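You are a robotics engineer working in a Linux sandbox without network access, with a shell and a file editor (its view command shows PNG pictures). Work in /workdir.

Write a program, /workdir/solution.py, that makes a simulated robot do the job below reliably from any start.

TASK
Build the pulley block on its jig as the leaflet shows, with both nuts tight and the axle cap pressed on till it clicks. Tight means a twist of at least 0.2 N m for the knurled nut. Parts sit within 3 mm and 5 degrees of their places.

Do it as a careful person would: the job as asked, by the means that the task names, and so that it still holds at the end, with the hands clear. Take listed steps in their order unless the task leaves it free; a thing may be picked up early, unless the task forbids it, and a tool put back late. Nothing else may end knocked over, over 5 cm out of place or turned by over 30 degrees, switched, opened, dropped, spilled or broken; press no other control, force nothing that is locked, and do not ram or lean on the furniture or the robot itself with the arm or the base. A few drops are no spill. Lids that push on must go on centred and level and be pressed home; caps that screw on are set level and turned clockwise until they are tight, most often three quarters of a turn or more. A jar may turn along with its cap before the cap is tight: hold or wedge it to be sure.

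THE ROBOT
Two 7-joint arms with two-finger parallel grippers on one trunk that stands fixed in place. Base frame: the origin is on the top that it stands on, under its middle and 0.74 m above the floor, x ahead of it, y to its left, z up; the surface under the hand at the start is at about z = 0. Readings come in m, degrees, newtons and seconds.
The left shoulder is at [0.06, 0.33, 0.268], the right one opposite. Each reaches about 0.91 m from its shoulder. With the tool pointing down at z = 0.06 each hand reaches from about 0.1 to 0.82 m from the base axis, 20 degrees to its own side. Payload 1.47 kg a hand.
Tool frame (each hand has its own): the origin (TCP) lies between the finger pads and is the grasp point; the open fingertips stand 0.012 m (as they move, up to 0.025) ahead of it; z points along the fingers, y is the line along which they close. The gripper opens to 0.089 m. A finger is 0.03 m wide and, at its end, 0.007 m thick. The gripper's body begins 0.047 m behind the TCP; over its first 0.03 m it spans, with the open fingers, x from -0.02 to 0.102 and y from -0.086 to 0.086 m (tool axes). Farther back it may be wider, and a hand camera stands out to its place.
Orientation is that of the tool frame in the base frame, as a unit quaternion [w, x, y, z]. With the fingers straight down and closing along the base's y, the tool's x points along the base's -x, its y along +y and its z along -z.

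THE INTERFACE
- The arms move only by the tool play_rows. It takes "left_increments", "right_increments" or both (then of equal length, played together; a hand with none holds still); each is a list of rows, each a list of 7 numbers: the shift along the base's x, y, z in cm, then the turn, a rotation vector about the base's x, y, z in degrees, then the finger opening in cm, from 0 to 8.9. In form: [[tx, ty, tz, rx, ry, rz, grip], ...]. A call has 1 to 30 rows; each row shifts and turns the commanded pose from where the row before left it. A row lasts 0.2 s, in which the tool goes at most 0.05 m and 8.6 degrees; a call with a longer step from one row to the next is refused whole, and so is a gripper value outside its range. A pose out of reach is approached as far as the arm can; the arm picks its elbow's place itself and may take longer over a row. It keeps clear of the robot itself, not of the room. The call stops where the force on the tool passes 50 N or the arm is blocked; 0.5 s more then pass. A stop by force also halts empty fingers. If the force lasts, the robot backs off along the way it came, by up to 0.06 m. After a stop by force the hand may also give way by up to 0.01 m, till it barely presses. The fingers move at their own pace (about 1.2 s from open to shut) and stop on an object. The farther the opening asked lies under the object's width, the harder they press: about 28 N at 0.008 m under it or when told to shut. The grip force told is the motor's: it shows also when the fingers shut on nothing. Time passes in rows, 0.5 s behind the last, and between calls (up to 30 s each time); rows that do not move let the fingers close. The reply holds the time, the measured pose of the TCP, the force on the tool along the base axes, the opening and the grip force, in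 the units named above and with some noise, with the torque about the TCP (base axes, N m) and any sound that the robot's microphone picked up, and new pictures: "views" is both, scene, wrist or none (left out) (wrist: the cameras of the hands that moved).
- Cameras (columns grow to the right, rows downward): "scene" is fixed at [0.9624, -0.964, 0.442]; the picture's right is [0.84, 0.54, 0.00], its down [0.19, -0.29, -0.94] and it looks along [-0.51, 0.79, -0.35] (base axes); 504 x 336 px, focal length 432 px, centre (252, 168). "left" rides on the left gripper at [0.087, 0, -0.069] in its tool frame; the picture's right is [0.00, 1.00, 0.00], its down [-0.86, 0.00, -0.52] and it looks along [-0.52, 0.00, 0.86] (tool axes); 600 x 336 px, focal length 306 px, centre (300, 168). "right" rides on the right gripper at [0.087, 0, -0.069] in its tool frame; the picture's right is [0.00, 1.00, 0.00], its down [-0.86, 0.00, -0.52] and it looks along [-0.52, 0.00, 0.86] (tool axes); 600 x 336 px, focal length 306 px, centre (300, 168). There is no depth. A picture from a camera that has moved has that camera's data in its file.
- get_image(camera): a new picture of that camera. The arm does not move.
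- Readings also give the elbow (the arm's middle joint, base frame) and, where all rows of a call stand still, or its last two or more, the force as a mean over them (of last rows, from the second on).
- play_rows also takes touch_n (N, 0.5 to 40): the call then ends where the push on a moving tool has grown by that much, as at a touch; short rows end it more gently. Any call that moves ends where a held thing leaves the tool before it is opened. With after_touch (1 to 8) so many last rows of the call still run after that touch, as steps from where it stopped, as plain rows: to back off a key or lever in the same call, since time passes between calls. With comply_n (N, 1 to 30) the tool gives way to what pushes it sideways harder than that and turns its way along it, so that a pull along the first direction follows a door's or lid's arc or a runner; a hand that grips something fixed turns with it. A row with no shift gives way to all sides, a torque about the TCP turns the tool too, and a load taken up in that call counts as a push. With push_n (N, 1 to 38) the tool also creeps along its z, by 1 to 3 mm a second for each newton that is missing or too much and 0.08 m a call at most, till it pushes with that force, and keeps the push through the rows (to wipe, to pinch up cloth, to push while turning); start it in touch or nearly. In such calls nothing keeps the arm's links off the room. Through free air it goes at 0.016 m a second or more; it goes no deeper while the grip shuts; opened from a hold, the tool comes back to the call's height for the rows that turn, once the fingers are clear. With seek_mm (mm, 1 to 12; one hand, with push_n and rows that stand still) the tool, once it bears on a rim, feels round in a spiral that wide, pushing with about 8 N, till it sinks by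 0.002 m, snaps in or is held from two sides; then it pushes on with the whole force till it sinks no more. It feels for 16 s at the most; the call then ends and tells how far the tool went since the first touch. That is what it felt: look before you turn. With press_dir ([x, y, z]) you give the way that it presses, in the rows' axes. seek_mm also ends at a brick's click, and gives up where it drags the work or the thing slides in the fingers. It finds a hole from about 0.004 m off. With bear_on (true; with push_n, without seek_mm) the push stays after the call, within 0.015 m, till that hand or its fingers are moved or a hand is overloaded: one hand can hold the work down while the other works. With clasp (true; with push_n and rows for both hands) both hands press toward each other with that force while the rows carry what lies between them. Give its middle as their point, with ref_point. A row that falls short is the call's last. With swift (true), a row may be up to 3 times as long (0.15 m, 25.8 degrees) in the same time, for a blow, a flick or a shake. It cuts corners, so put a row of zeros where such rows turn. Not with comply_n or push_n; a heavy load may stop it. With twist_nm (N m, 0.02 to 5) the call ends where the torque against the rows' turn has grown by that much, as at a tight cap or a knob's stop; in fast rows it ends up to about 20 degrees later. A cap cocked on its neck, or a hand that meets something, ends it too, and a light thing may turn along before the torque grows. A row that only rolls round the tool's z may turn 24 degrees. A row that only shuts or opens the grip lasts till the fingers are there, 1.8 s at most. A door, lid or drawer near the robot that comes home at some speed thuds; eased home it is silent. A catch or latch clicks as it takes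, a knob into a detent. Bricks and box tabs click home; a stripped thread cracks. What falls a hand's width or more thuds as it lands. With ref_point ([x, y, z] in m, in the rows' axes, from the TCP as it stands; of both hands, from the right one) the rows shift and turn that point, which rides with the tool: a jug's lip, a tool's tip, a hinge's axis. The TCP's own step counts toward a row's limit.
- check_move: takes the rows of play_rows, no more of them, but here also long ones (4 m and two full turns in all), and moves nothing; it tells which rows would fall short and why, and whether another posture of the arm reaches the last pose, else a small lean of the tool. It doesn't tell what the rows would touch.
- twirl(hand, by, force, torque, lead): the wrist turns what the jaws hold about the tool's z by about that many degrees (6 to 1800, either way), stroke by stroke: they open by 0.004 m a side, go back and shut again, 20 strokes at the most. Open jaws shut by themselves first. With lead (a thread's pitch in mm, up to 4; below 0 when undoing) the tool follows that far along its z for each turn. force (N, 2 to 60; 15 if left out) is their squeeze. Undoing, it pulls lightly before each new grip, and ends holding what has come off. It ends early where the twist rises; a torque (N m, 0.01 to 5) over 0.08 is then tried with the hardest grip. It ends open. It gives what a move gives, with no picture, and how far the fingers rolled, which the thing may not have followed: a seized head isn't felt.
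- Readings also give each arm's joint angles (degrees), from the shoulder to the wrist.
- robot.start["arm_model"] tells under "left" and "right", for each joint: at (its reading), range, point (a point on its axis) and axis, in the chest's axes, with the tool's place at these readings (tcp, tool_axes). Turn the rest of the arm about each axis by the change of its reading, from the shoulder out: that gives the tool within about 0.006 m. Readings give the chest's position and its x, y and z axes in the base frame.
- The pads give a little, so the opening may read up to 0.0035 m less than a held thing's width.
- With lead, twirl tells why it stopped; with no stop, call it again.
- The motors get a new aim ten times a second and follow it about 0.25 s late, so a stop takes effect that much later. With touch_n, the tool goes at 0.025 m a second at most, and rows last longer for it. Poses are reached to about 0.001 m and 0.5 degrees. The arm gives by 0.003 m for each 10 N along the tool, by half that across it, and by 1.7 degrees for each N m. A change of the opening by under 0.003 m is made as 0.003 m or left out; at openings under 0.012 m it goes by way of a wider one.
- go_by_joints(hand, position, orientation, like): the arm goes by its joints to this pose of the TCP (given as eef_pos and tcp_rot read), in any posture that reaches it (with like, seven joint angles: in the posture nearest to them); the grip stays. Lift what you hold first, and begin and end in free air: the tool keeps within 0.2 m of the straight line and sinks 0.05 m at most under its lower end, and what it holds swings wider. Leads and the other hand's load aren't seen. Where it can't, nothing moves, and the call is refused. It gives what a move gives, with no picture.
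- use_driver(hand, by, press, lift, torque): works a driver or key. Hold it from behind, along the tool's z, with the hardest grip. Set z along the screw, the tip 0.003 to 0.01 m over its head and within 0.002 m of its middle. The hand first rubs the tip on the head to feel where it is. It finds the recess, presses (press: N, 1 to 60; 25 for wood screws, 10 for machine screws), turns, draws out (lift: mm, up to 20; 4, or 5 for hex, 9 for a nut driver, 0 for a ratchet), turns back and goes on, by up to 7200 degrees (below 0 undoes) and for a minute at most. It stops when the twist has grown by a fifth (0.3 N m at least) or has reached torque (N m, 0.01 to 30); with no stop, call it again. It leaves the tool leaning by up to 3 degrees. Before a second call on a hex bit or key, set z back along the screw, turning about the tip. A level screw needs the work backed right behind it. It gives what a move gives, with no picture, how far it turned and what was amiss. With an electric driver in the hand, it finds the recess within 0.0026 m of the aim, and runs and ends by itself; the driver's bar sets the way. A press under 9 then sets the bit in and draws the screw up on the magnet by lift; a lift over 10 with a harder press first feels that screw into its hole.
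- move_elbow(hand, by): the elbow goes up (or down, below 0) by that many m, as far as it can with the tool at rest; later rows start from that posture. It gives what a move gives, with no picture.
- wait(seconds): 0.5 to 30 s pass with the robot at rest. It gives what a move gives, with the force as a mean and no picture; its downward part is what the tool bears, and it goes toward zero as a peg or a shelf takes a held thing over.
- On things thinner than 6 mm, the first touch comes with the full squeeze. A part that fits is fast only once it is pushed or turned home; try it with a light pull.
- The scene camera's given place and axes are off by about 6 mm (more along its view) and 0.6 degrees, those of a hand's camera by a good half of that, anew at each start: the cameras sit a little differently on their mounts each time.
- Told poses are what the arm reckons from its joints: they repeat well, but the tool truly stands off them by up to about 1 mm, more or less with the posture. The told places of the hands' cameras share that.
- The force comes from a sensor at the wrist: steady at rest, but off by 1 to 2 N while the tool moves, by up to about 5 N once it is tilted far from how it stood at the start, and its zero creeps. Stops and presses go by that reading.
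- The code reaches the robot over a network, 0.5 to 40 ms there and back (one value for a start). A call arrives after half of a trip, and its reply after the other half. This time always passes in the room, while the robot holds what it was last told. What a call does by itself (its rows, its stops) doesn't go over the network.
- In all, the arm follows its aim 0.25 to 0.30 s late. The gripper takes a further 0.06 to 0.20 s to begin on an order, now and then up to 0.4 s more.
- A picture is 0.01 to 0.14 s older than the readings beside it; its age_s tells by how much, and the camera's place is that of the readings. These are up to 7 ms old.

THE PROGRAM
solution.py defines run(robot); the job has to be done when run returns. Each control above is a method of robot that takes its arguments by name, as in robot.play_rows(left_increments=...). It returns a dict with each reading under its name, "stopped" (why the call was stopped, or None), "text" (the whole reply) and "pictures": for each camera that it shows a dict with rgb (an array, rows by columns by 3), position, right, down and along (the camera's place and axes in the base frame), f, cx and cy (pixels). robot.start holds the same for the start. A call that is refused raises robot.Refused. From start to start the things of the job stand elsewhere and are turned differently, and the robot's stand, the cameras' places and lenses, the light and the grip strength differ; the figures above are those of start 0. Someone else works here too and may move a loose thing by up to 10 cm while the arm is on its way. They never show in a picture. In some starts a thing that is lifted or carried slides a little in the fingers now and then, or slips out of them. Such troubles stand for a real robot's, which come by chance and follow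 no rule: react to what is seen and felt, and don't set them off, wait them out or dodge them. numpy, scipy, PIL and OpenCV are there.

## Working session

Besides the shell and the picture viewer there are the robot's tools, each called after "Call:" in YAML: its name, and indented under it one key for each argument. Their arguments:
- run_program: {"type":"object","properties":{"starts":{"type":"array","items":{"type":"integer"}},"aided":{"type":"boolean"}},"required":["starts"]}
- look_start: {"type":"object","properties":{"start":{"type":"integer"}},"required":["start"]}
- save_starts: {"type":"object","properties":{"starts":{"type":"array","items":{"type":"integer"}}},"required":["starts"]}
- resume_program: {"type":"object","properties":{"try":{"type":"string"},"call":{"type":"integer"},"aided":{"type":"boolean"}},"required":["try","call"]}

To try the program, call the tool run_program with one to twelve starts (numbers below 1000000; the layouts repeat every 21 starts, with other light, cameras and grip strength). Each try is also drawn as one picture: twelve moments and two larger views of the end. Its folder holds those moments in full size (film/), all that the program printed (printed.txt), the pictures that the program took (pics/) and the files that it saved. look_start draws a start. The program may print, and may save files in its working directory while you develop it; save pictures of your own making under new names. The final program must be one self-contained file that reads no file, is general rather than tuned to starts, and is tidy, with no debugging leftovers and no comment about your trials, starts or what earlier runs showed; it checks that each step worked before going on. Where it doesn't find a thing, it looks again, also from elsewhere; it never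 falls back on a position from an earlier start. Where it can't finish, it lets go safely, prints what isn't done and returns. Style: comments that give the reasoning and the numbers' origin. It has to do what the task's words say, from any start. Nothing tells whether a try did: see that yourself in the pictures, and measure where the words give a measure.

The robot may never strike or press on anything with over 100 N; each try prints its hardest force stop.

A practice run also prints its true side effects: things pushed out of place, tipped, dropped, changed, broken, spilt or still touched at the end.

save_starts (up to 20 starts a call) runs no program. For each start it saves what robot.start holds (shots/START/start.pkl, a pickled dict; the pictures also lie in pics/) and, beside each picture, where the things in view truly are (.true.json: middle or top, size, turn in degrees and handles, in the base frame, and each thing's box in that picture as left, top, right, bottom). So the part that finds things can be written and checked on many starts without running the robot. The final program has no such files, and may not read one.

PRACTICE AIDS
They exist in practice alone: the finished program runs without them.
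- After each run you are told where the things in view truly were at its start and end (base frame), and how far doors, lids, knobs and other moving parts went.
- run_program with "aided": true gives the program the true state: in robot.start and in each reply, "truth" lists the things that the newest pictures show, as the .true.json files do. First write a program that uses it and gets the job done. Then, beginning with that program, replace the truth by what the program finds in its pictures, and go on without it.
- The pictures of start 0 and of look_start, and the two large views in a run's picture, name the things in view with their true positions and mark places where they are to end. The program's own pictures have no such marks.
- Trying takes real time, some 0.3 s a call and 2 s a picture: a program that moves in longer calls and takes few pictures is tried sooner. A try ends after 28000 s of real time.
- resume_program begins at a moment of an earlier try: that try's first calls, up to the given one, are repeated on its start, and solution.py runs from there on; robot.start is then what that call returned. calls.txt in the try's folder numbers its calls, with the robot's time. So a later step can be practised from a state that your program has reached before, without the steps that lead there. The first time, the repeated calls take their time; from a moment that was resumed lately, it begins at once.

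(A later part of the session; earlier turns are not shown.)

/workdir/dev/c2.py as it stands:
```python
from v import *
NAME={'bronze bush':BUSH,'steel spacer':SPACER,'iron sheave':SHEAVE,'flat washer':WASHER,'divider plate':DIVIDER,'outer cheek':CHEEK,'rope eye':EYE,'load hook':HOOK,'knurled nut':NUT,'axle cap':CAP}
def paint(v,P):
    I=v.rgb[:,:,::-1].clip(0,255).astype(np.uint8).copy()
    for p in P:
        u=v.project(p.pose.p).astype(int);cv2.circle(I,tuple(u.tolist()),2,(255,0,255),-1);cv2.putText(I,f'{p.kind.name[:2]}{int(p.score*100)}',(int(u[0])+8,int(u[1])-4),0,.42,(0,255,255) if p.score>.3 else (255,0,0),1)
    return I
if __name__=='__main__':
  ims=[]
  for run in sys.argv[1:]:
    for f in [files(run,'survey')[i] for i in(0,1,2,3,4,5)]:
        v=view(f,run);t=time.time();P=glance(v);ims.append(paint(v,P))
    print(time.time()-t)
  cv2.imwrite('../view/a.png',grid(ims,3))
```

```bash
cd /workdir && cat dev/u.py dev/lay.py && ls shots | head -50 && ls shots/0 shots/0/pics && ls runs/015_start22 && cat runs/008_start0/printed.txt | tail -60
```

```text
import pickle,numpy as np,cv2,glob
np.set_printoptions(precision=4,suppress=True,linewidth=160)
def load(run,n):
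    L=pickle.load(open(glob.glob(f'/workdir/runs/{run}*/{n}.pkl')[0],'rb'));return L
def pic(run,n): return list(load(run,n)['pictures'].values())[0]
def im(run,n): return pic(run,n)['rgb'][:,:,::-1].copy()
def grid(ims,cols):
    ims=list(ims)
    while len(ims)%cols: ims.append(np.zeros_like(ims[0]))
    return np.vstack([np.hstack(ims[i:i+cols]) for i in range(0,len(ims),cols)])
def crop(i,u,v,w,h,s):
    c=cv2.getRectSubPix(i,(w,h),(int(u)-0.5*(w%2==0),int(v)-0.5*(h%2==0)));return cv2.resize(c,None,fx=s,fy=s,interpolation=cv2.INTER_CUBIC)
def bp(p,u,v,z=0):
    r=p['along']+p['right']*(u-p['cx'])/p['f']+p['down']*(v-p['cy'])/p['f']
    return p['position']+r*(z-p['position'][2])/r[2]
def files(run,k=''): return [f for f in sorted(glob.glob(f'/workdir/runs/{run}*/*.pkl')) if k in f.split('/')[-1]]
def rgbof(f): return list(pickle.load(open(f,'rb'))['pictures'].values())[0]['rgb'][:,:,::-1].copy()
import json,pickle,collections,numpy as np
A=collections.defaultdict(list)
for s in range(23):
    T={}
    for c in ('scene','left','right'):
        for t in json.load(open(f'shots/{s}/pics/000_{c}.true.json'))['things']:
            T[(t['name'],tuple(t.get('centre',t.get('top'))))]=t
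    d=pickle.load(open(f'shots/{s}/start.pkl','rb'))
    print(s,dict(collections.Counter(k[0].split()[-1] for k in T)),d['left_eef_pos'],d['right_eef_pos'],d['chest position'],d['pictures']['left']['f'],d['pictures']['right']['f'])
    for k,t in T.items(): A[k[0]].append(list(k[1])+t['size']+[t['yaw'],t['tilt']])
np.set_printoptions(precision=3,suppress=True,linewidth=150)
for k,v in A.items():
    v=np.array(v);print(k,len(v),'\n ',v.min(0),'\n ',v.max(0))
0
1
10
11
12
13
14
15
16
17
18
19
2
20
21
22
3
4
5
6
7
8
9
shots/0:
pics
start.pkl

shots/0/pics:
000_left.json
000_left.png
000_left.true.json
000_right.json
000_right.png
000_right.true.json
000_scene.json
000_scene.png
000_scene.true.json
000_survey_left.pkl
001_survey_left.pkl
002_survey_left.pkl
003_survey_left.pkl
004_survey_right.pkl
005_survey_right.pkl
006_survey_right.pkl
007_survey_right.pkl
008_cal_left.pkl
009_cal_left.pkl
010_cal_left.pkl
011_cal_left.pkl
012_cal_left.pkl
013_cal_right.pkl
014_cal_right.pkl
015_cal_right.pkl
016_cal_right.pkl
017_cal_right.pkl
018_washer_look.pkl
019_washer_look.pkl
020_washer_look.pkl
021_washer_look.pkl
022_outer_look.pkl
023_outer_look.pkl
024_divider_look.pkl
025_divider_look.pkl
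026_eye_look.pkl
027_eye_look.pkl
028_hook_look.pkl
029_hook_look.pkl
030_bush_look.pkl
031_bush_look.pkl
032_bush_shut.pkl
033_bush_up.pkl
034_bush_dropped.pkl
035_bush_fell_look.pkl
036_bush_fell_look.pkl
037_spacer_look.pkl
038_spacer_look.pkl
039_spacer_shut.pkl
040_spacer_up.pkl
041_spacer_dropped.pkl
042_spacer_fell_look.pkl
043_spacer_fell_look.pkl
044_spacer_look.pkl
045_spacer_look.pkl
046_spacer_shut.pkl
047_spacer_up.pkl
048_spacer_dropped.pkl
049_spacer_fell_look.pkl
050_spacer_fell_look.pkl
051_spacer_look.pkl
052_spacer_look.pkl
053_spacer_shut.pkl
054_spacer_up.pkl
055_spacer_dropped.pkl
056_spacer_fell_look.pkl
057_spacer_fell_look.pkl
calls.txt
film
film.png
pics
printed.txt
solution.py
   truth outer cheek [0.475, -0.053, 0.114] 90.0 10 hand [0.4803, -0.0979, 0.1498]
STOP stopped in row 3 (right hand): the force on the tool changed by as much as 
washer0 enter t 593.7 p [0.4803, -0.0983, 0.135] e [0. 0. 0.] [0. 0. 0.] F [-0.1, -0.5, 0.6] M [0.03, -0.01, -0.01] w 0.0 22.1 
   bottom at 0.1083
   seek t 610.9 p [0.4838, -0.1011, 0.1333] e [ 3.5 -2.8 -1.7] [0.24 0.08 1.05] F [-1.1, -0.3, 3.3] M [0.11, 0.02, 0.0] w 0.0 20.6 
   [0.0028, -0.0031, -0.0018]
   bottom at 0.1066
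STOP stopped in row 2 (right hand): the force on the tool changed by as much as 
washer0 down t 611.8 p [0.4836, -0.1014, 0.1333] e [0. 0. 0.] [0. 0. 0.] F [-1.1, -1.2, 1.7] M [0.09, -0.01, 0.02] w 0.0 20.2 
   bottom at 0.1066
   seek t 628.8 p [0.483, -0.0981, 0.1337] e [-0.6  3.3  0.4] [0.08 0.08 0.81] F [-1.0, -3.1, 4.0] M [0.07, 0.07, 0.02] w 0.0 20.3 
   [-0.0006, 0.0035, 0.0005]
   bottom at 0.107
STOP stopped in row 7 (right hand): the force on the tool changed by as much as 
washer2 touch t 643.1 p [0.3822, -0.1254, 0.0402] e [0. 0. 0.] [0. 0. 0.] F [-0.1, -0.3, 0.1] M [0.04, 0.02, 0.01] w 0.0301 0.1 
washer2 shut t 646.2 p [0.3823, -0.1239, 0.0414] e [0.3 1.1 0.9] [ 0.   -0.16  0.  ] F [0.5, -0.3, 2.9] M [0.05, -0.04, 0.0] w 0.0 22.0 
STOP stopped in row 3 (right hand): the held thing left the tool; the commanded 
washer2 up t 647.1 p [0.381, -0.1247, 0.0953] e [0. 0. 0.] [0. 0. 0.] F [-0.3, -0.4, -0.4] M [0.04, -0.02, 0.0] w 0.0 22.4 
STOP stopped in row 3 (right hand): the force on the tool changed by as much as 
washer2 enter t 654.4 p [0.4804, -0.0014, 0.1332] e [0. 0. 0.] [0. 0. 0.] F [-0.2, -0.3, 0.7] M [0.05, 0.01, 0.0] w 0.0 22.4 
   bottom at 0.1068
   seek t 671.5 p [0.4736, 0.0022, 0.1308] e [-6.8  3.6 -2.4] [-0.24 -0.24 -0.16] F [-2.2, -2.3, 5.2] M [0.08, 0.03, 0.0] w 0.0 22.8 
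   [-0.0067, 0.0036, -0.0022]
   bottom at 0.1044
STOP stopped in row 3 (right hand): the force on the tool changed by as much as 
washer2 down t 672.6 p [0.4732, 0.0021, 0.1296] e [0. 0. 0.] [0. 0. 0.] F [-0.2, 0.0, 0.0] M [0.01, -0.03, -0.01] w 0.0 21.9 
   bottom at 0.1032
STOP stopped in row 2 (right hand): it sank and bears again, or is held from two sides; the commanded pose is now the measured one
   seek t 679.0 p [0.4698, 0.0044, 0.1201] e [0. 0. 0.] [0. 0. 0.] F [-0.7, -0.1, 0.6] M [0.04, -0.03, 0.01] w 0.0 22.6 
   [-0.0045, 0.0017, -0.0079]
   bottom at 0.0937
nut0 shut t 693.8 p [0.4803, 0.2453, 0.0277] e [ 0.3  0.3 -0.3] [-0. -0.  0.] F [0.0, 0.3, -0.2] M [-0.02, -0.03, 0.0] w 0.0264 28.2 
nut0 up t 695.3 p [0.4794, 0.2445, 0.1498] e [-0.6 -0.5 -0.2] [0.   0.11 0.11] F [-0.3, -0.1, -1.0] M [0.01, -0.04, 0.0] w 0.0264 27.9 
   truth knurled nut [0.48, -0.098, 0.129] 111.0 0 hand [0.4802, -0.0979, 0.1501]
STOP stopped in row 7 (left hand): the force on the tool changed by as much as w
nut0 enter t 702.3 p [0.4806, -0.0975, 0.1299] e [0. 0. 0.] [0. 0. 0.] F [-0.2, 0.3, 0.1] M [0.02, -0.05, 0.0] w 0.0264 27.9 
   bottom at 0.1022
twirl t 766.5 p [0.4792, -0.0972, 0.1267] q [0.007, 0.426, 0.905, -0.001] F [-0.2, 0.0, -0.4] M [-0.01, -0.03, 0.0] w 0.0403 0.0 J [9.8, 38.7, 45.9, 92.5, -30.9, 61.4, -166.1]
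{'stopped': None, 'hardest press of base, trunk or arm so far': '93 N', 'stops so far': 3, 'fingers rolled': 1130.0, 'strokes': 7}
twirl t 806.4 p [0.4785, -0.097, 0.1293] q [0.009, -0.111, 0.994, -0.001] F [-0.4, 0.1, 0.2] M [-0.02, -0.02, 0.0] w 0.0 22.6 J [17.7, 34.5, 35.2, 92.8, -23.2, 59.4, -107.3]
{'stopped': 'the grip shut on nothing', 'hardest press of base, trunk or arm so far': '93 N', 'stops so far': 3, 'fingers rolled': 309.0, 'strokes': 3}
nut2 shut t 817.6 p [0.4791, 0.3172, 0.0281] e [0.1 0.2 0.1] [ 0.    0.11 -0.11] F [0.0, 0.4, -0.4] M [-0.06, -0.02, -0.01] w 0.0264 27.7 
nut2 up t 819.2 p [0.4788, 0.317, 0.1496] e [-0.2  0.  -0.4] [ 0.    0.23 -0.11] F [-0.2, 0.6, -1.1] M [-0.09, -0.04, 0.0] w 0.0264 28.3 
   truth knurled nut [0.481, -0.002, 0.129] -138.0 0 hand [0.48, -0.0024, 0.1494]
nut2 enter t 826.5 p [0.4801, -0.0019, 0.1271] e [0.1 0.1 0. ] [ 0.    0.11 -0.11] F [-0.3, 0.0, -1.4] M [0.01, -0.06, 0.01] w 0.0264 28.4 
twirl t 891.1 p [0.4803, -0.0011, 0.1249] q [0.001, 0.43, 0.903, -0.003] F [-0.1, 0.4, -0.5] M [-0.05, -0.02, 0.0] w 0.0403 0.1 J [-6.9, 27.9, 50.6, 109.5, -25.9, 54.6, -175.0]
{'stopped': None, 'hardest press of base, trunk or arm so far': '93 N', 'stops so far': 3, 'fingers rolled': 1130.0, 'strokes': 7}
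twirl t 952.8 p [0.4806, -0.0009, 0.1229] q [-0.003, 0.434, 0.901, -0.005] F [-0.4, 0.5, -0.3] M [-0.07, -0.06, 0.0] w 0.0392 0.1 J [-7.3, 28.8, 51.1, 109.0, -26.3, 55.2, -175.6]
{'stopped': None, 'hardest press of base, trunk or arm so far': '93 N', 'stops so far': 3, 'fingers rolled': 900.0, 'strokes': 6}
twirl t 989.1 p [0.4801, -0.0008, 0.1223] q [-0.004, -0.059, 0.998, -0.002] F [-0.4, 0.4, -0.5] M [-0.06, -0.06, -0.01] w 0.0397 0.0 J [2.2, 24.2, 39.6, 109.8, -18.5, 52.8, -122.6]
{'stopped': 'the twist at the wrist rose to the torque asked for', 'hardest press of base, trunk or arm so far': '93 N', 'stops so far': 3, 'fingers rolled': 309.0, 'strokes': 4}
cap shut t 1000.8 p [0.6257, 0.1647, 0.0281] e [-0.3 -0.3  0.1] [-0.   -0.11  0.11] F [-0.4, 0.4, -0.4] M [-0.06, -0.07, 0.0] w 0.0179 27.7 
cap up t 1002.4 p [0.6257, 0.1647, 0.1499] e [-0.3 -0.3 -0.1] [-0.   -0.    0.11] F [-0.3, 0.6, -0.7] M [-0.08, -0.05, -0.01] w 0.0179 27.7 
   truth axle cap [0.48, -0.05, 0.13] -133.0 0 hand [0.48, -0.0501, 0.1503]
STOP stopped in row 8 (left hand): the force on the tool changed by as much as w
cap enter t 1008.5 p [0.4802, -0.0494, 0.1214] e [0. 0. 0.] [0. 0. 0.] F [-0.7, 0.7, -0.5] M [-0.02, -0.06, 0.0] w 0.0179 28.1 
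   bottom at 0.0933
press t 1012.0 p [0.4803, -0.0548, 0.0908] e [  0.1  -5.4 -30.6] [-0.49 -0.65 -0.08] F [-11.6, 6.4, 28.5] M [0.2, 0.06, 0.04] w 0.0168 27.9 
{'stopped': None, 'heard': 'snap', 'hardest press of base, trunk or arm so far': '93 N', 'stops so far': 3}
............................................................................................................................................................................................................................................................................................................................................................................................................................................................................................................................................................................................................................................................................................................................................................................................................................................................................................................................................................................................................................................................................................................................................................................................................................................................................................................................................................................................................................................................................................................................................................
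```

View /workdir/start0/pics/000_scene.png

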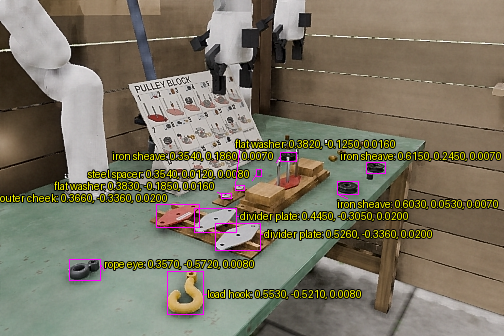

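```bash
cd /workdir/dev && python c2.py 015_start28 && cat exp14.py exp11.py
```

```text
0.7615289688110352
def corner(c,yaw,pitch,dx,w,z0=0.001):
    R=attitude(yaw,pitch);r=tip_reach(w);low=min((R@[s*.015,0,r])[2] for s in(-1,1));z=z0-low
    dz=(c[2]-z-R[2,0]*dx)/R[2,2]
    return Pose(np.array(c)-R@[dx,0,dz],R)
def grab(a,G,w,name):
    a.move(G.shifted(Z*.025),w+.014);a.move(G,step=.004,touch_n=5);a.move(opening=0);shot(a,name+'_shut');print(name,a.width,end=' ');a.move(G.at_height(.16))
def tip(a,G,c,spot,w,name,pitch=65):
    hold=G.inverse()(c);yaw=heading(np.array(spot)-shoulder(a.side))+145;R=attitude(yaw,pitch);T=Pose(np.array(spot)-R@hold,R)
    a.fly(T.shifted(Z*.12));a.move(T.shifted(Z*.022));a.move(T.shifted(Z*.005),step=.001,touch_n=2);print('centre at',a.pose(hold)[2].round(4),a.width);shot(a,name+'_tipped');a.move(opening=w+.014,hold=1);a.move(a.aim.shifted(Z*.1-R[:,2]*.02));return yaw
def run(robot):
    L,R,J=begin(robot);park(R)
    for k,(name,c,w,h) in enumerate((('bush',(.501,.453),.016,.016),('spacer',(.578,.339),.014,.016),('cap',(.626,.165),.018,.015),('nut',(.479,.317),.027,.014))):
        c=[*c,h/2];spot=[.3+.06*k,.54,0];pt=-22 if name=='nut' else 0;dx=-.004 if name=='nut' else -.011
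        for n in range(2):
            G=corner(c,0 if n==0 else yaw,pt,dx,w);looks(L,G,f'{name}{n}',w+.03);grab(L,G,w,name);yaw=tip(L,G,c,spot,w,name);c=[*spot[:2],w/2];c=c-G.R[:,0]*0+attitude(yaw)[:,0]*-.003
        looks(L,corner(c,0,0,0,w),f'{name}2',.05);tt(tr(name,c,L))

def spot(a):
    p=a.reply['pictures'][a.side];g=p['rgb'].min(2).astype(np.uint8);m=(g>cv2.medianBlur(g,151).astype(int)+30).astype(np.uint8);m[:,:240]=0;m[:,360:]=0
    v,u=np.nonzero(m);uv=np.array([u.mean(),v.mean()]);r=p['along']+p['right']*(uv[0]-300)/p['f']+p['down']*(uv[1]-168)/p['f'];c=p['position']-r*p['position'][2]/r[2]
    if not OFF: OFF.append(np.array([.4,-.5,0])-c)
    print('   spot',(c+OFF[0]).round(4));return c+OFF[0]
OFF=[]

def run(robot):
    a=Arm(robot,'right');a.opening=.032;home=P3(.4,-.5,.075,0);a.move(home);shot(a,'x');c=spot(a)
    for pitch,dx,push,ask in((30,.015,6,.018),(30,.012,6,.018),(21,.015,6,.018),(19.9,.015,6,.018),(10,.015,6,.018),(45,.015,3,0),(30,.018,6,.018)):
        R=attitude(0,-pitch if pitch<20 else pitch) if pitch<20 else attitude(110,pitch);sg=1 if pitch<20 else -1
        G=Pose(c-R@[sg*dx,0,.025]+Z*(.015-dx)*np.sin(np.radians(pitch)),R).shifted(R[:,2]*[1,1,0]*.0015)
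        if pitch>=20:a.fly(G.shifted(Z*.08))
        a.move(G.shifted(Z*.03),.032);a.move(G.shifted(Z*.005));a.move(G.shifted(-Z*.004),step=.001,touch_n=2);z=a.pose.p[2]-G.p[2]
        a.move(push_n=push,hold=4,press_dir=[0,0,-1]);z1=a.pose.p[2]-G.p[2];a.move(opening=ask,push_n=push,hold=3,press_dir=[0,0,-1]);w=a.width;f=a.force[2];gf=a.reply['right_grip_force'];e=(a.pose.p-G.p)*1000;a.aim=a.pose
        a.move(a.pose.shifted(Z*.025),step=.002)
        print(pitch,push,ask,'touch',round(z*1e3,1),round(z1*1e3,1),'shut',w,f,gf,e.round(1),'up',a.width,a.reply['right_grip_force'],round((a.pose.p[2]-G.p[2])*1e3,1),bool(a.stopped))
        if not a.stopped and a.width>.0205:
            shot(a,'held');a.move(opening=0,hold=2);print('   full',a.width);shot(a,'held');a.move(hold=10);print('   later',a.width);a.move(G.shifted(Z*.004));a.move(G.shifted(-Z*.012),step=.001,touch_n=2)
        a.move(opening=.032);a.move(a.aim.shifted(Z*.06));a.fly(home);shot(a,'laid');c=spot(a)
```

View /workdir/view/a.png

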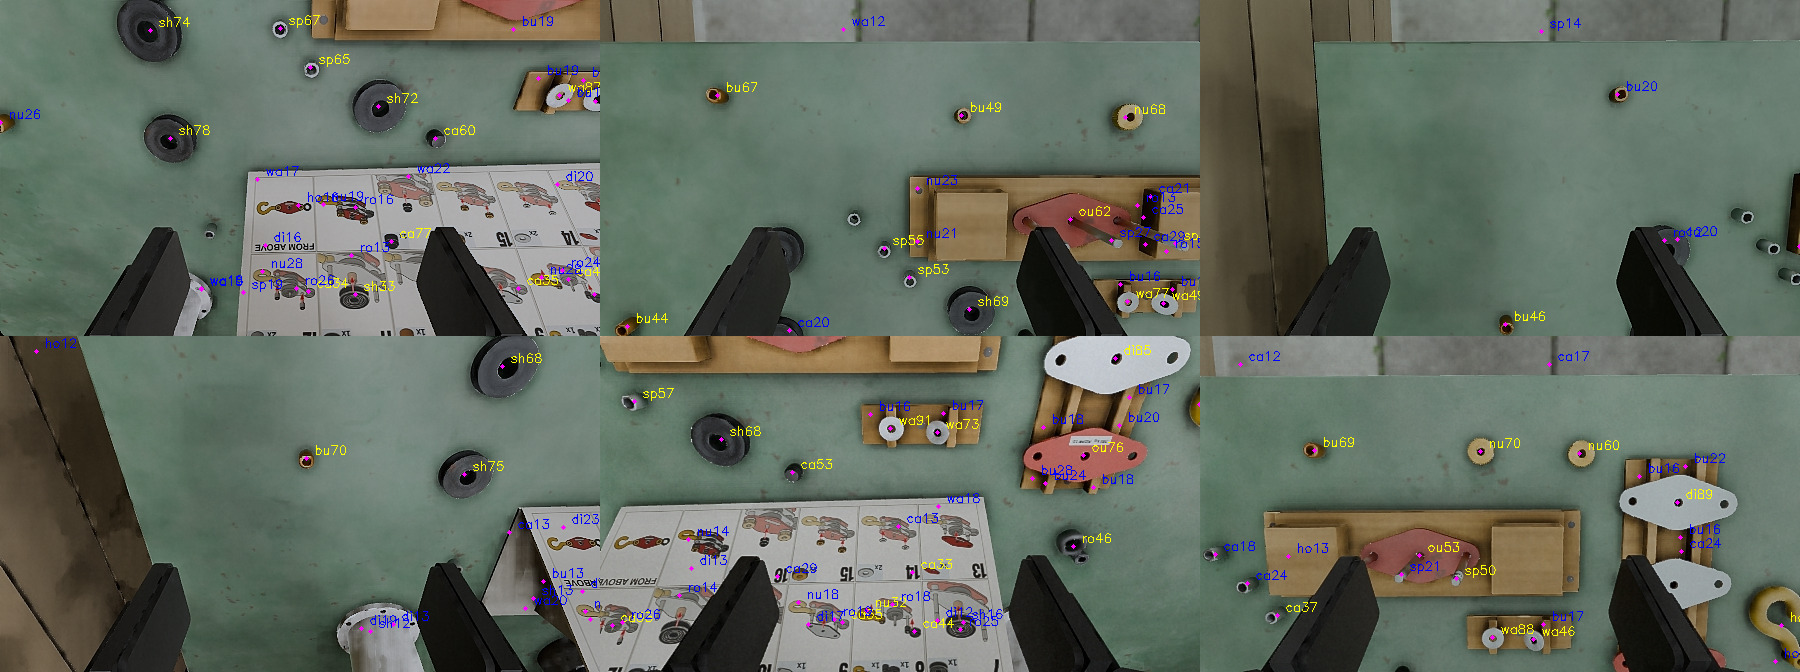

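```bash
cd /workdir && python dev/lay.py | tail -70 && cat runs/008_start0/solution.py | head -150
```

```text
0 {'bush': 2, 'sheave': 3, 'spacer': 4, 'plate': 2, 'hook': 1, 'eye': 1, 'cheek': 1, 'washer': 2} [0.3621, 0.1486, 0.3168] [0.417, -0.2008, 0.29] [0.0002, -0.0002, 0.2681] 305.5 305.5
1 {'sheave': 3, 'spacer': 4, 'plate': 2, 'bush': 2, 'hook': 1, 'eye': 1, 'cheek': 1, 'washer': 2} [0.4022, 0.2288, 0.3224] [0.4339, -0.3299, 0.322] [0.0, -0.0001, 0.2679] 305.5 305.5
2 {'bush': 3, 'sheave': 3, 'spacer': 4, 'plate': 2, 'hook': 1, 'eye': 1, 'cheek': 1, 'washer': 1} [0.4273, 0.1769, 0.296] [0.3782, -0.1011, 0.2991] [-0.0, 0.0001, 0.268] 305.5 305.5
3 {'bush': 3, 'sheave': 3, 'spacer': 4, 'plate': 2, 'hook': 1, 'eye': 1, 'cheek': 1, 'washer': 1} [0.3737, 0.117, 0.3426] [0.343, -0.1882, 0.3758] [-0.0, -0.0, 0.268] 305.5 305.5
4 {'bush': 3, 'sheave': 3, 'spacer': 4, 'plate': 2, 'hook': 1, 'eye': 1, 'cheek': 1, 'washer': 1} [0.3714, 0.1236, 0.3725] [0.4019, -0.2303, 0.296] [0.0001, 0.0001, 0.268] 305.5 305.5
5 {'bush': 3, 'sheave': 3, 'spacer': 4, 'plate': 2, 'hook': 1, 'eye': 1, 'cheek': 1, 'washer': 1} [0.3705, 0.1254, 0.3044] [0.368, -0.1337, 0.3254] [0.0001, 0.0001, 0.2682] 305.5 305.5
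6 {'bush': 3, 'sheave': 3, 'spacer': 4, 'plate': 2, 'hook': 1, 'eye': 1, 'cheek': 1, 'washer': 1} [0.4515, 0.1021, 0.2794] [0.3823, -0.2603, 0.3189] [0.0001, 0.0, 0.268] 305.5 305.5
7 {'bush': 3, 'sheave': 3, 'spacer': 3, 'plate': 2, 'hook': 1, 'eye': 1, 'cheek': 1, 'washer': 2} [0.3894, 0.0421, 0.2864] [0.3546, -0.2968, 0.372] [0.0001, -0.0001, 0.2681] 305.5 305.5
8 {'bush': 3, 'sheave': 3, 'spacer': 4, 'plate': 2, 'hook': 1, 'eye': 1, 'cheek': 1, 'washer': 1} [0.3857, 0.0684, 0.3461] [0.333, -0.2069, 0.3674] [-0.0, -0.0, 0.268] 305.5 305.5
9 {'bush': 3, 'sheave': 3, 'spacer': 4, 'plate': 2, 'hook': 1, 'eye': 1, 'cheek': 1, 'washer': 1} [0.3607, 0.1526, 0.3152] [0.3764, -0.1081, 0.3686] [0.0, 0.0, 0.2679] 305.5 305.5
10 {'bush': 2, 'sheave': 3, 'spacer': 4, 'plate': 2, 'hook': 1, 'eye': 1, 'cheek': 1, 'washer': 2} [0.4623, 0.0178, 0.3775] [0.414, -0.3355, 0.3054] [0.0, 0.0001, 0.2678] 305.5 305.5
11 {'bush': 3, 'sheave': 3, 'spacer': 4, 'plate': 2, 'hook': 1, 'eye': 1, 'cheek': 1, 'washer': 1} [0.3659, 0.1398, 0.36] [0.4163, -0.203, 0.2972] [-0.0001, -0.0001, 0.2681] 305.5 305.5
12 {'bush': 3, 'sheave': 3, 'spacer': 4, 'plate': 2, 'hook': 1, 'eye': 1, 'cheek': 1, 'washer': 1} [0.3792, 0.0968, 0.3526] [0.3615, -0.2893, 0.3141] [-0.0, 0.0003, 0.2679] 305.5 305.5
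13 {'bush': 3, 'sheave': 3, 'spacer': 4, 'plate': 2, 'hook': 1, 'eye': 1, 'cheek': 1, 'washer': 1} [0.3805, 0.0929, 0.3265] [0.4563, -0.3627, 0.3069] [-0.0001, 0.0002, 0.2681] 305.5 305.5
14 {'bush': 3, 'sheave': 3, 'spacer': 4, 'plate': 2, 'hook': 1, 'eye': 1, 'cheek': 1, 'washer': 1} [0.3757, 0.2703, 0.3645] [0.3846, -0.073, 0.3218] [0.0001, 0.0, 0.2682] 305.5 305.5
15 {'bush': 3, 'sheave': 3, 'spacer': 4, 'plate': 2, 'hook': 1, 'eye': 1, 'cheek': 1, 'washer': 1} [0.376, 0.1089, 0.3547] [0.3538, -0.1675, 0.3336] [-0.0002, -0.0001, 0.268] 305.5 305.5
16 {'bush': 3, 'sheave': 3, 'spacer': 4, 'plate': 2, 'hook': 1, 'eye': 1, 'cheek': 1, 'washer': 1} [0.4312, 0.1682, 0.2805] [0.4194, -0.1954, 0.2818] [0.0, 0.0001, 0.268] 305.5 305.5
17 {'bush': 3, 'sheave': 3, 'spacer': 4, 'plate': 2, 'hook': 1, 'eye': 1, 'cheek': 1, 'washer': 1} [0.3766, 0.1055, 0.3074] [0.3418, -0.191, 0.3714] [0.0001, 0.0001, 0.2679] 305.5 305.5
18 {'bush': 3, 'sheave': 3, 'spacer': 4, 'plate': 2, 'hook': 1, 'eye': 1, 'cheek': 1, 'washer': 1} [0.3716, 0.1237, 0.3126] [0.5499, -0.3303, 0.3125] [0.0002, 0.0001, 0.2681] 305.5 305.5
19 {'bush': 3, 'sheave': 3, 'spacer': 3, 'plate': 2, 'hook': 1, 'eye': 1, 'cheek': 1, 'washer': 2} [0.3553, 0.1642, 0.3515] [0.3567, -0.1611, 0.3681] [0.0003, -0.0001, 0.2678] 305.5 305.5
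20 {'bush': 3, 'sheave': 3, 'spacer': 4, 'plate': 2, 'hook': 1, 'eye': 1, 'cheek': 1, 'washer': 1} [0.3762, 0.1064, 0.3324] [0.4331, -0.3302, 0.333] [-0.0002, -0.0001, 0.268] 305.5 305.5
21 {'bush': 3, 'sheave': 3, 'spacer': 4, 'plate': 2, 'hook': 1, 'eye': 1, 'cheek': 1, 'washer': 1} [0.4384, 0.148, 0.2881] [0.409, -0.2173, 0.3246] [0.0, 0.0, 0.2679] 305.5 305.5
22 {'sheave': 3, 'spacer': 3, 'plate': 2, 'bush': 2, 'hook': 1, 'eye': 1, 'cheek': 1, 'washer': 2, 'nut': 1} [0.4494, 0.2304, 0.3173] [0.4336, -0.3295, 0.3174] [0.0001, -0.0, 0.268] 305.5 305.5
bronze bush 65 
  [   0.252   -0.046    0.008    0.016    0.016    0.016 -163.       0.   ] 
  [  0.635   0.56    0.008   0.016   0.016   0.016 169.      0.   ]
iron sheave 69 
  [   0.211   -0.03     0.007    0.052    0.052    0.014 -179.       0.   ] 
  [  0.618   0.583   0.007   0.052   0.052   0.014 176.      0.   ]
steel spacer 89 
  [   0.222   -0.017    0.008    0.014    0.014    0.016 -180.       0.   ] 
  [  0.643   0.496   0.008   0.014   0.014   0.016 179.      0.   ]
divider plate 46 
  [ 0.435 -0.336  0.02   0.122  0.058  0.003 84.     0.   ] 
  [ 0.55  -0.106  0.02   0.122  0.058  0.003 95.     0.   ]
load hook 23 
  [   0.392   -0.586    0.008    0.104    0.066    0.022 -160.       0.   ] 
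  [  0.606   0.045   0.008   0.104   0.066   0.022 146.      0.   ]
rope eye 23 
  [   0.221   -0.572    0.008    0.053    0.032    0.016 -173.       1.   ] 
  [  0.622  -0.086   0.008   0.053   0.032   0.016 173.      1.   ]
outer cheek 23 
  [ 0.356 -0.336  0.02   0.122  0.058  0.004 88.     0.   ] 
  [ 0.368 -0.12   0.02   0.122  0.058  0.004 92.     0.   ]
flat washer 29 
  [ 0.376 -0.186  0.006  0.024  0.024  0.002 85.     0.   ] 
  [ 0.393  0.015  0.016  0.024  0.024  0.002 93.    27.   ]
knurled nut 1 
  [  0.612   0.141   0.007   0.027   0.027   0.014 -56.      0.   ] 
  [  0.612   0.141   0.007   0.027   0.027   0.014 -56.      0.   ]
import numpy as np, pickle, cv2
from scipy.spatial.transform import Rotation as Rot
def R_of(q): return Rot.from_quat([q[1],q[2],q[3],q[0]])
def q_of(R):
    x,y,z,w=R.as_quat(); return [w,x,y,z]
DOWN=R_of([0,0,1,0])
def ori(yaw,pitch=0):
    return Rot.from_euler('z',yaw,degrees=True)*DOWN*Rot.from_euler('y',pitch,degrees=True)
class H:
    def __init__(s,robot,name):
        s.r=robot;s.n=name;s.last=robot.start;s.g=robot.start[name+'_grip_width']*100;s.sync()
    def sync(s):
        s.p=np.array(s.last[s.n+'_eef_pos']);s.R=R_of(s.last[s.n+'_tcp_rot'])
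    def go(s,p=None,R=None,g=None,step=0.04,hold=0,**kw):
        p=s.p if p is None else np.array(p,float);R=s.R if R is None else R
        if g is not None:s.g=g
        d=p-s.p;rv=(R*s.R.inv()).as_rotvec(degrees=True)
        n=int(max(1,np.ceil(np.linalg.norm(d)/step),np.ceil(np.linalg.norm(rv)/8)))
        rows=[[*(d*100/n),*(rv/n),s.g]]*n+[[0]*6+[s.g]]*hold
        for i in range(0,len(rows),30):
            s.last=s.r.play_rows(**{s.n+'_increments':[[float(x) for x in r] for r in rows[i:i+30]]},**kw)
            if s.last['stopped']:
                print('STOP',s.last['stopped'][:75]);s.sync();return s.last
        s.p=p;s.R=R
        return s.last
    def joints(s,p,R,**kw):
        s.last=s.r.go_by_joints(hand=s.n,position=[float(x) for x in p],orientation=[float(x) for x in q_of(R)],**kw);s.sync()
    def show(s,tag=''):
        L=s.last;n=s.n
        print(tag,'t',L['time_s'],'p',L[n+'_eef_pos'],'q',L[n+'_tcp_rot'],'F',L[n+'_force'],'M',L[n+'_moment'],'w',L[n+'_grip_width'],L[n+'_grip_force'],'J',L[n+'_joint angles'])
    def pic(s,name):
        L=s.r.get_image(camera=s.n);P=L['pictures'][s.n]
        pickle.dump(L,open(name+'.pkl','wb'));return P
    def shot(s,name,hold=2):
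        s.last=s.r.play_rows(**{s.n+'_increments':[[0]*6+[float(s.g)]]*hold},views='wrist')
        pickle.dump(s.last,open(name+'.pkl','wb'))
    def err(s,tag=''):
        L=s.last;n=s.n
        print(tag,'t',L['time_s'],'p',L[n+'_eef_pos'],'e',((np.array(L[n+'_eef_pos'])-s.p)*1000).round(1),(R_of(L[n+'_tcp_rot'])*s.R.inv()).as_rotvec(degrees=True).round(2),'F',L[n+'_force'],'M',L[n+'_moment'],'w',L[n+'_grip_width'],L[n+'_grip_force'],L.get('sound',''))
CAM=np.array([0.087,0,-0.069])
def posture(n,p,yaw):
    sg=1 if n=='left' else -1
    dx,dy=p[0]-0.06,p[1]-0.33*sg;az=np.degrees(np.arctan2(dy,dx))
    wr,wz=np.hypot(dx,dy)-0.076,p[2]+0.247-0.268;a,b=0.29767,0.35128;D=np.hypot(wr,wz);g=np.degrees(np.arctan2(wr,wz))
    j2=g-np.degrees(np.arccos((a*a+D*D-b*b)/(2*a*D)))-10.16
    j24=g+np.degrees(np.arccos((b*b+D*D-a*a)/(2*b*D)))+12.76
    return [float(x) for x in(-sg*az,j2,0,j24-j2,0,180-j24,(sg*(yaw-az))%360-180)]
def fly(h,p,yaw):
    h.joints(p,ori(yaw),like=posture(h.n,p,yaw));h.p=np.array(p,float);h.R=ori(yaw)
    if h.last['stopped']:print('STOP',h.last['stopped']);h.sync()
def truth(h,name,near):
    T=[t for t in h.last['truth'] if t['name']==name];return min(T,key=lambda t:np.linalg.norm(np.array(t['centre'][:2])-near))
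def E(h): return (np.array(h.last[h.n+'_eef_pos'])-h.p)
def rows(h,rs,**kw):
    h.last=h.r.play_rows(**{h.n+'_increments':[[float(x*100) for x in r]+[0,0,0,float(h.g)] for r in rs]},**kw);h.p=h.p+np.sum(rs,axis=0)
    if h.last['stopped']:print('STOP',h.last['stopped'][:250]);h.sync()
def extra(h):
    return {k:v for k,v in h.last.items() if not k.startswith(('left_','right_','chest','text','truth','pictures','time_s','left joints','right joints'))}
def reach(w): return np.interp(w,[0,14,24,34,52,58,70,89],[24.1,25,25.1,24.6,22.4,21.3,18.6,12.3])/1000
P=np.array([0.48,-0.05,0.])
def cal(h,sg):
    k=0
    for yaw,offs in ((90,[[-0.01,0.05,0.15],[-0.03,-0.05,0.2]]),(180,[[0,0,0.15]]),(270,[[-0.01,0.05,0.15],[-0.03,-0.05,0.2]])):
        for off in offs:
            fly(h,P+[0,0,off[2]]-ori(sg*yaw).apply([off[0],off[1],0]),sg*yaw);h.shot(f'cal_{h.n}_{k:02d}');k+=1
def pick(h,name,c,z0,yaw,w,up,margin=1.6,touch=False,g=0):
    c=np.array([*c,0.]);R=ori(yaw)
    fly(h,c+[0,0,0.15],yaw)
    h.go(c+[0,0,z0+0.08]-R.apply([0.04,0,0]),g=w/10+margin,hold=2);h.shot(name+'_look')
    z=z0+up+reach(w)
    h.go(c+[0,0,z+0.02])
    if touch:
        h.go(c+[0,0,z+0.003],g=w/10+0.6);h.go(c+[0,0,z-0.002],step=0.0007,touch_n=2);h.err(name+' touch')
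        if h.last['stopped']: z=h.p[2]+reach(w)-reach(w+6)
        else: z=h.p[2]
    h.go(c+[0,0,z]);h.go(g=g);h.shot(name+'_shut');h.err(name+' shut');h.below=h.last[h.n+'_eef_pos'][2]-z0
    h.go(c+[0,0,0.15],step=0.03);h.err(name+' up')
def put(h,name,k,yaw,w,seat,off=(0,0),release=True,push=4):
    R=ori(yaw);q=P+[0,0.048*k,0]-R.apply([*off,0]);top=0.096 if k==0 and 'pl' not in name else 0.104
    fly(h,q+[0,0,0.15],yaw);h.shot(name+'_over')
    for t in h.last['truth']:
        if t['centre'][2]>0.11 and t['name']!='leaflet':print('   truth',t['name'],t['centre'],t['yaw'],t['tilt'],'hand',h.last[h.n+'_eef_pos'])
    h.go(q+[0,0,top+h.below+0.003],hold=1)
    h.go(q+[0,0,top+h.below-0.005],step=0.001,touch_n=2.5);h.err(name+' enter')
    if h.last['stopped']: print('   bottom at',round(h.p[2]-h.below,4))
    if not release: return
    for a in range(3):
        if h.last['stopped']:
            rows(h,[[0,0,0]]*2,push_n=push,seek_mm=3);h.err('   seek');print('  ',h.last.get(f'the {h.n} tool went since the first touch'));h.sync()
            h.last['stopped']=None
        else:
            h.go([*h.p[:2],seat+h.below-0.001],step=0.003,touch_n=3);h.err(name+' down')
        zb=h.last[h.n+'_eef_pos'][2]-h.below;print('   bottom at',round(zb,4))
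        if zb<seat+0.002:break
    h.go(g=w/10+0.8);h.go([*h.p[:2],0.15],step=0.025);h.shot(name+'_done')
def run(robot):
    L=H(robot,'left');Rr=H(robot,'right');V=int(robot.start['left_eef_pos'][0]*1e4)%2;print('variant',V)
    parkR=lambda:fly(Rr,[0.35,-0.5,0.2],-180)
    parkL=lambda:fly(L,[0.35,0.45,0.2],180)
    parkL();cal(Rr,-1);parkR();cal(L,1)
    bush=[(.501,.453),(.308,.271),(.252,.363)];sh=[(.615,.245),(.354,.186),(.603,.053)];sp=[(.578,.339),(.387,.399),(.434,.166),(.354,.012)]
    for i in range(3):
        seat=0.028+0.019*i
        pick(L,f'bush{i}',bush[i],0,180,16,.005);put(L,f'bush{i}',0,90,16,seat)
        pick(L,f'sheave{i}',sh[i],0,180,52,.0012);put(L,f'sheave{i}',0,90,52,seat)
        if i!=1:
            for k in(-1,1):
                pick(L,f'spacer{i}{k+1}',sp.pop(0),0,270 if len(sp)==0 else 180,14,.006);put(L,f'spacer{i}{k+1}',k,90,14,seat)
            parkL()
        else:
            parkL();d=lambda a:np.array([np.cos(np.radians(a)),np.sin(np.radians(a))])
            pick(Rr,'eye',np.array([.357,-.572])-0.01*d(78),0,78-180,32,.002);put(Rr,'eye',-1,-90,32,seat,(0.0275,0))
            if V: pick(Rr,'hook',np.array([.553,-.521])+0.02*d(-58),0,-58+180,57,.002);put(Rr,'hook',1,-90,57,seat,(-0.063,0),push=2)
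            else: pick(Rr,'hook',np.array([.553,-.521])-0.031*d(-58),0,-58+180,18,.002);put(Rr,'hook',1,-90,18,seat,(-0.012,0))
        c,yaw,th=[((.526,-.336),85,3),((.445,-.305),88,3),((.366,-.336),88,4)][i]
        if V: pick(Rr,f'pl{i}',c,.018,yaw-180,58,0,margin=1.0,touch=True);put(Rr,f'pl{i}',0,-90,58,seat+.016)
        else:
            o=0.0125*np.sign(c[1]+.32)
            pick(Rr,f'pl{i}',np.array(c)-ori(yaw-180).apply([o,0,0])[:2],.018,yaw-180,58,-0.002,margin=1.0,touch=True);put(Rr,f'pl{i}',0,-90,58,seat+.016,(o,0))
        if i<2: parkR()
    for k,c in((-1,(.383,-.185)),(1,(.382,-.125))):
        pick(Rr,f'washer{k+1}',c,.015,-180 if k<0 else -270,24,0,margin=1.0,touch=k>0);put(Rr,f'washer{k+1}',k,-90,24,.086)
    parkR()
    for k,c in((-1,(.48,.245)),(1,(.479,.317))):
        n=f'nut{k+1}'
        pick(L,n,c,0,180,27,.003);put(L,n,k,180,27,.088,release=False)
        for a in range(6):
            L.last=robot.twirl(hand='left',by=1800,force=15,torque=0.3,lead=1.25);L.sync();L.show('twirl');print(extra(L))
            if L.last['stopped']:break
        L.g=L.last['left_grip_width']*100;L.go([*L.p[:2],0.15]);L.shot(n+'_done')
    pick(L,'cap',(.626,.165),0,180,18,.003);put(L,'cap',0,90,18,.086,release=False)
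    rows(L,[[0,0,0]]*15,push_n=28);L.err('press');print(extra(L));L.sync()
    L.go(g=3);L.go([*L.p[:2],0.15]);L.shot('cap_done');fly(L,P+[0,0,0.17],180);L.go(g=8.9);L.shot('end');parkL()
    print('.'*1500)
```

```bash
cd /workdir && df -h . | tail -1 && du -sh runs && ls runs/015_start22/pics | head -6 && cat runs/015_start22/pics/$(ls runs/015_start22/pics | grep json | sed -n 5p) && echo && for s in 21 42 63; do grep -A1 -E "^(nut. enter|twirl|cap enter|press)" runs/008_start$s/printed.txt | cut -c1-175 | grep -v "^--" | tail -22 | sed -e "s/'hardest press.*'stops so far': [0-9]*//" ; echo; done | cut -c1-150 | head -50; sed -n 1,12p runs/015_start22/calls.txt | cut -c1-200
```

```text
/dev/vda        252G  2.3G   79G   3% /
823M	runs
000_left.json
000_left.png
000_right.json
000_right.png
000_scene.json
000_scene.png
{"position": [0.5682, 0.1304, 0.3396], "right": [-0.0012, -1.0, 0.0017], "down": [-0.9944, 0.0013, 0.1053], "along": [-0.1053, -0.0016, -0.9944], "f": 305.5, "cx": 300.0, "cy": 168.0, "age_s": 0.028}
nut0 enter t 759.7 p [0.4801, -0.098, 0.1282] e [0. 0. 0.] [0. 0. 0.] F [-0.4, 0.2, 1.4] M [-0.02, -0.05, 0.03] w 0.0 20.2 
   bottom at 0.1006
twirl t 761.8 p [0.4802, -0.098, 0.1282] q [0.0, 1.0, -0.001, -0.001] F [-0.2, 0.4, 0.7] M [-0.06, -0.03, 0.03] w 0.0 20.4 J [44.8, 30.5, 0.9, 92.0, -
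{'stopped': 'the jaws are shut, and hold nothing', , 'fingers rolled': 0.0, 'strokes': 0}
nut2 enter t 780.3 p [0.48, -0.0019, 0.1303] e [0. 0. 0.] [0. 0. 0.] F [-0.4, 0.5, 0.7] M [-0.01, -0.05, 0.03] w 0.0264 27.7 
   bottom at 0.1028
twirl t 844.1 p [0.4802, -0.001, 0.1266] q [0.004, 0.429, 0.903, 0.007] F [0.0, 0.0, 0.5] M [-0.01, -0.02, 0.03] w 0.0392 0.1 J [-3.5, 26.0, 46.9, 109
{'stopped': None, , 'fingers rolled': 1130.0, 'strokes': 7}
twirl t 869.7 p [0.4811, -0.0023, 0.1317] q [-0.003, 0.906, -0.424, 0.004] F [0.0, 0.1, 0.5] M [-0.02, -0.03, 0.02] w 0.0 23.0 J [21.6, 19.3, 18.4, 10
{'stopped': 'the grip shut on nothing', , 'fingers rolled': 40.0, 'strokes': 1}
cap enter t 889.0 p [0.4802, -0.05, 0.1187] e [ 0.2  0.  -0.3] [-0.08  0.24  0.16] F [0.1, 0.0, 0.8] M [-0.02, -0.03, 0.03] w 0.018 27.8 
press t 892.5 p [0.4809, -0.0522, 0.1076] e [  0.9  -2.2 -11.4] [-0.57 -0.08  0.16] F [-11.5, 9.0, 28.4] M [0.09, 0.22, 0.02] w 0.0176 28.0 
{'stopped': None, 'heard': 'snap', }

nut0 enter t 719.9 p [0.4806, -0.0986, 0.1303] e [0. 0. 0.] [0. 0. 0.] F [-0.2, 0.0, 1.2] M [-0.01, 0.01, 0.03] w 0.0264 26.2 
   bottom at 0.1024
twirl t 763.8 p [0.4809, -0.0966, 0.1437] q [0.002, 0.906, -0.424, -0.006] F [0.2, 0.0, 0.7] M [0.01, 0.03, 0.03] w 0.0 20.0 J [34.5, 30.4, 13.4, 90.4
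{'stopped': 'the grip shut on nothing', '4, the hardest at 50 N', 'fingers rolled': 590.0, 'strokes': 4}
nut2 enter t 781.4 p [0.4811, -0.002, 0.1429] e [0. 0. 0.] [0. 0. 0.] F [0.3, 0.4, 0.8] M [0.04, 0.04, 0.04] w 0.0264 25.6 
   bottom at 0.1154
twirl t 803.0 p [0.4798, -0.0013, 0.142] q [0.0, 0.906, -0.424, -0.001] F [0.7, 0.0, 0.7] M [-0.02, 0.14, 0.04] w 0.0 20.2 J [19.5, 18.6, 20.6, 109.1,
{'stopped': 'the grip shut on nothing', '4, the hardest at 50 N', 'fingers rolled': 230.0, 'strokes': 2}
cap enter t 818.6 p [0.4813, -0.0504, 0.1324] e [0. 0. 0.] [0. 0. 0.] F [0.5, -0.3, 1.5] M [0.04, 0.01, 0.03] w 0.018 26.3 
   bottom at 0.1046
press t 822.2 p [0.4824, -0.0514, 0.1255] e [ 1.1 -1.  -6.9] [0. 0. 0.] F [-5.5, 6.6, 28.0] M [0.23, 0.39, 0.02] w 0.018 26.2 
{'stopped': None, '4, the hardest at 50 N'}

nut0 enter t 637.3 p [0.4804, -0.098, 0.1276] e [0.4 0.  0.1] [ 0.11 -0.    0.  ] F [-1.3, -0.8, -0.3] M [0.1, -0.18, -0.01] w 0.0262 26.7 
twirl t 701.3 p [0.4794, -0.0984, 0.1243] q [0.001, 0.428, 0.904, 0.004] F [-1.3, -0.8, 0.1] M [0.1, -0.19, 0.0] w 0.0403 0.0 J [10.6, 39.7, 45.8, 91.
{'stopped': None, , 'fingers rolled': 1130.0, 'strokes': 7}
twirl t 762.8 p [0.4793, -0.0976, 0.1223] q [0.002, 0.427, 0.904, -0.001] F [-1.6, -0.7, 0.0] M [0.09, -0.24, 0.0] w 0.0391 0.1 J [9.5, 40.0, 46.8, 91
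{'stopped': None, , 'fingers rolled': 900.0, 'strokes': 6}
twirl t 824.5 p [0.4793, -0.0981, 0.1194] q [0.002, 0.428, 0.904, 0.005] F [-1.6, -0.8, 0.4] M [0.1, -0.24, -0.01] w 0.0391 0.1 J [9.9, 40.6, 46.7, 91
{'stopped': None, , 'fingers rolled': 900.0, 'strokes': 6}
twirl t 847.3 p [0.4793, -0.098, 0.1193] q [-0.001, 0.943, -0.332, 0.002] F [-1.7, -0.6, -0.3] M [0.06, -0.24, -0.01] w 0.0395 0.1 J [35.2, 31.5, 12.9
{'stopped': 'the twist at the wrist rose to the torque asked for', , 'fingers rolled': 30.0, 'strokes':
nut2 enter t 866.0 p [0.4803, -0.0018, 0.127] e [0.3 0.2 0.2] [ 0.    0.11 -0.11] F [-1.2, -0.5, -0.6] M [0.06, -0.19, -0.01] w 0.0262 26.6 
twirl t 929.4 p [0.4801, -0.0018, 0.1233] q [0.004, 0.425, 0.905, 0.002] F [-1.7, -1.1, 0.1] M [0.15, -0.26, -0.01] w 0.0395 0.0 J [-3.4, 26.3, 46.7, 
{'stopped': None, , 'fingers rolled': 1130.0, 'strokes': 7}
twirl t 991.2 p [0.48, -0.0016, 0.1208] q [0.003, 0.426, 0.905, -0.005] F [-1.8, -0.5, 0.0] M [0.05, -0.27, -0.02] w 0.0391 0.0 J [-4.6, 26.9, 47.6, 1
{'stopped': None, , 'fingers rolled': 900.0, 'strokes': 6}
twirl t 1052.9 p [0.4805, -0.0019, 0.1179] q [-0.004, 0.43, 0.903, -0.008] F [-1.7, -0.9, -0.3] M [0.12, -0.25, -0.02] w 0.0395 0.0 J [-6.1, 28.8, 49.
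{'stopped': None, , 'fingers rolled': 900.0, 'strokes': 6}
twirl t 1076.4 p [0.4805, -0.0018, 0.1176] q [0.008, 0.945, -0.328, 0.001] F [-1.0, -0.8, -0.2] M [0.11, -0.14, -0.02] w 0.0395 0.0 J [22.0, 20.2, 17.
{'stopped': 'the twist at the wrist rose to the torque asked for', , 'fingers rolled': 37.0, 'strokes':
cap enter t 1095.2 p [0.4803, -0.0496, 0.1181] e [ 0.3  0.4 -0.6] [ 0.    0.16 -0.16] F [-1.7, -1.2, -0.4] M [0.15, -0.24, -0.02] w 0.0179 27.0 
press t 1098.7 p [0.4802, -0.0517, 0.1108] e [ 0.2 -1.7 -7.9] [-0.08  0.08 -0.16] F [-13.3, 7.5, 28.2] M [0.4, 0.1, 0.06] w 0.0179 26.4 
{'stopped': None, 'heard': 'snap', }

1 3.2 s go_by_joints
2 7.2 s go_by_joints
3 8.2 s play_rows
4 9.5 s go_by_joints
5 10.4 s play_rows
6 12.6 s go_by_joints
7 13.6 s play_rows
8 15.0 s go_by_joints
9 15.9 s play_rows
10 18.1 s go_by_joints
11 19.0 s play_rows
12 20.3 s go_by_joints
```

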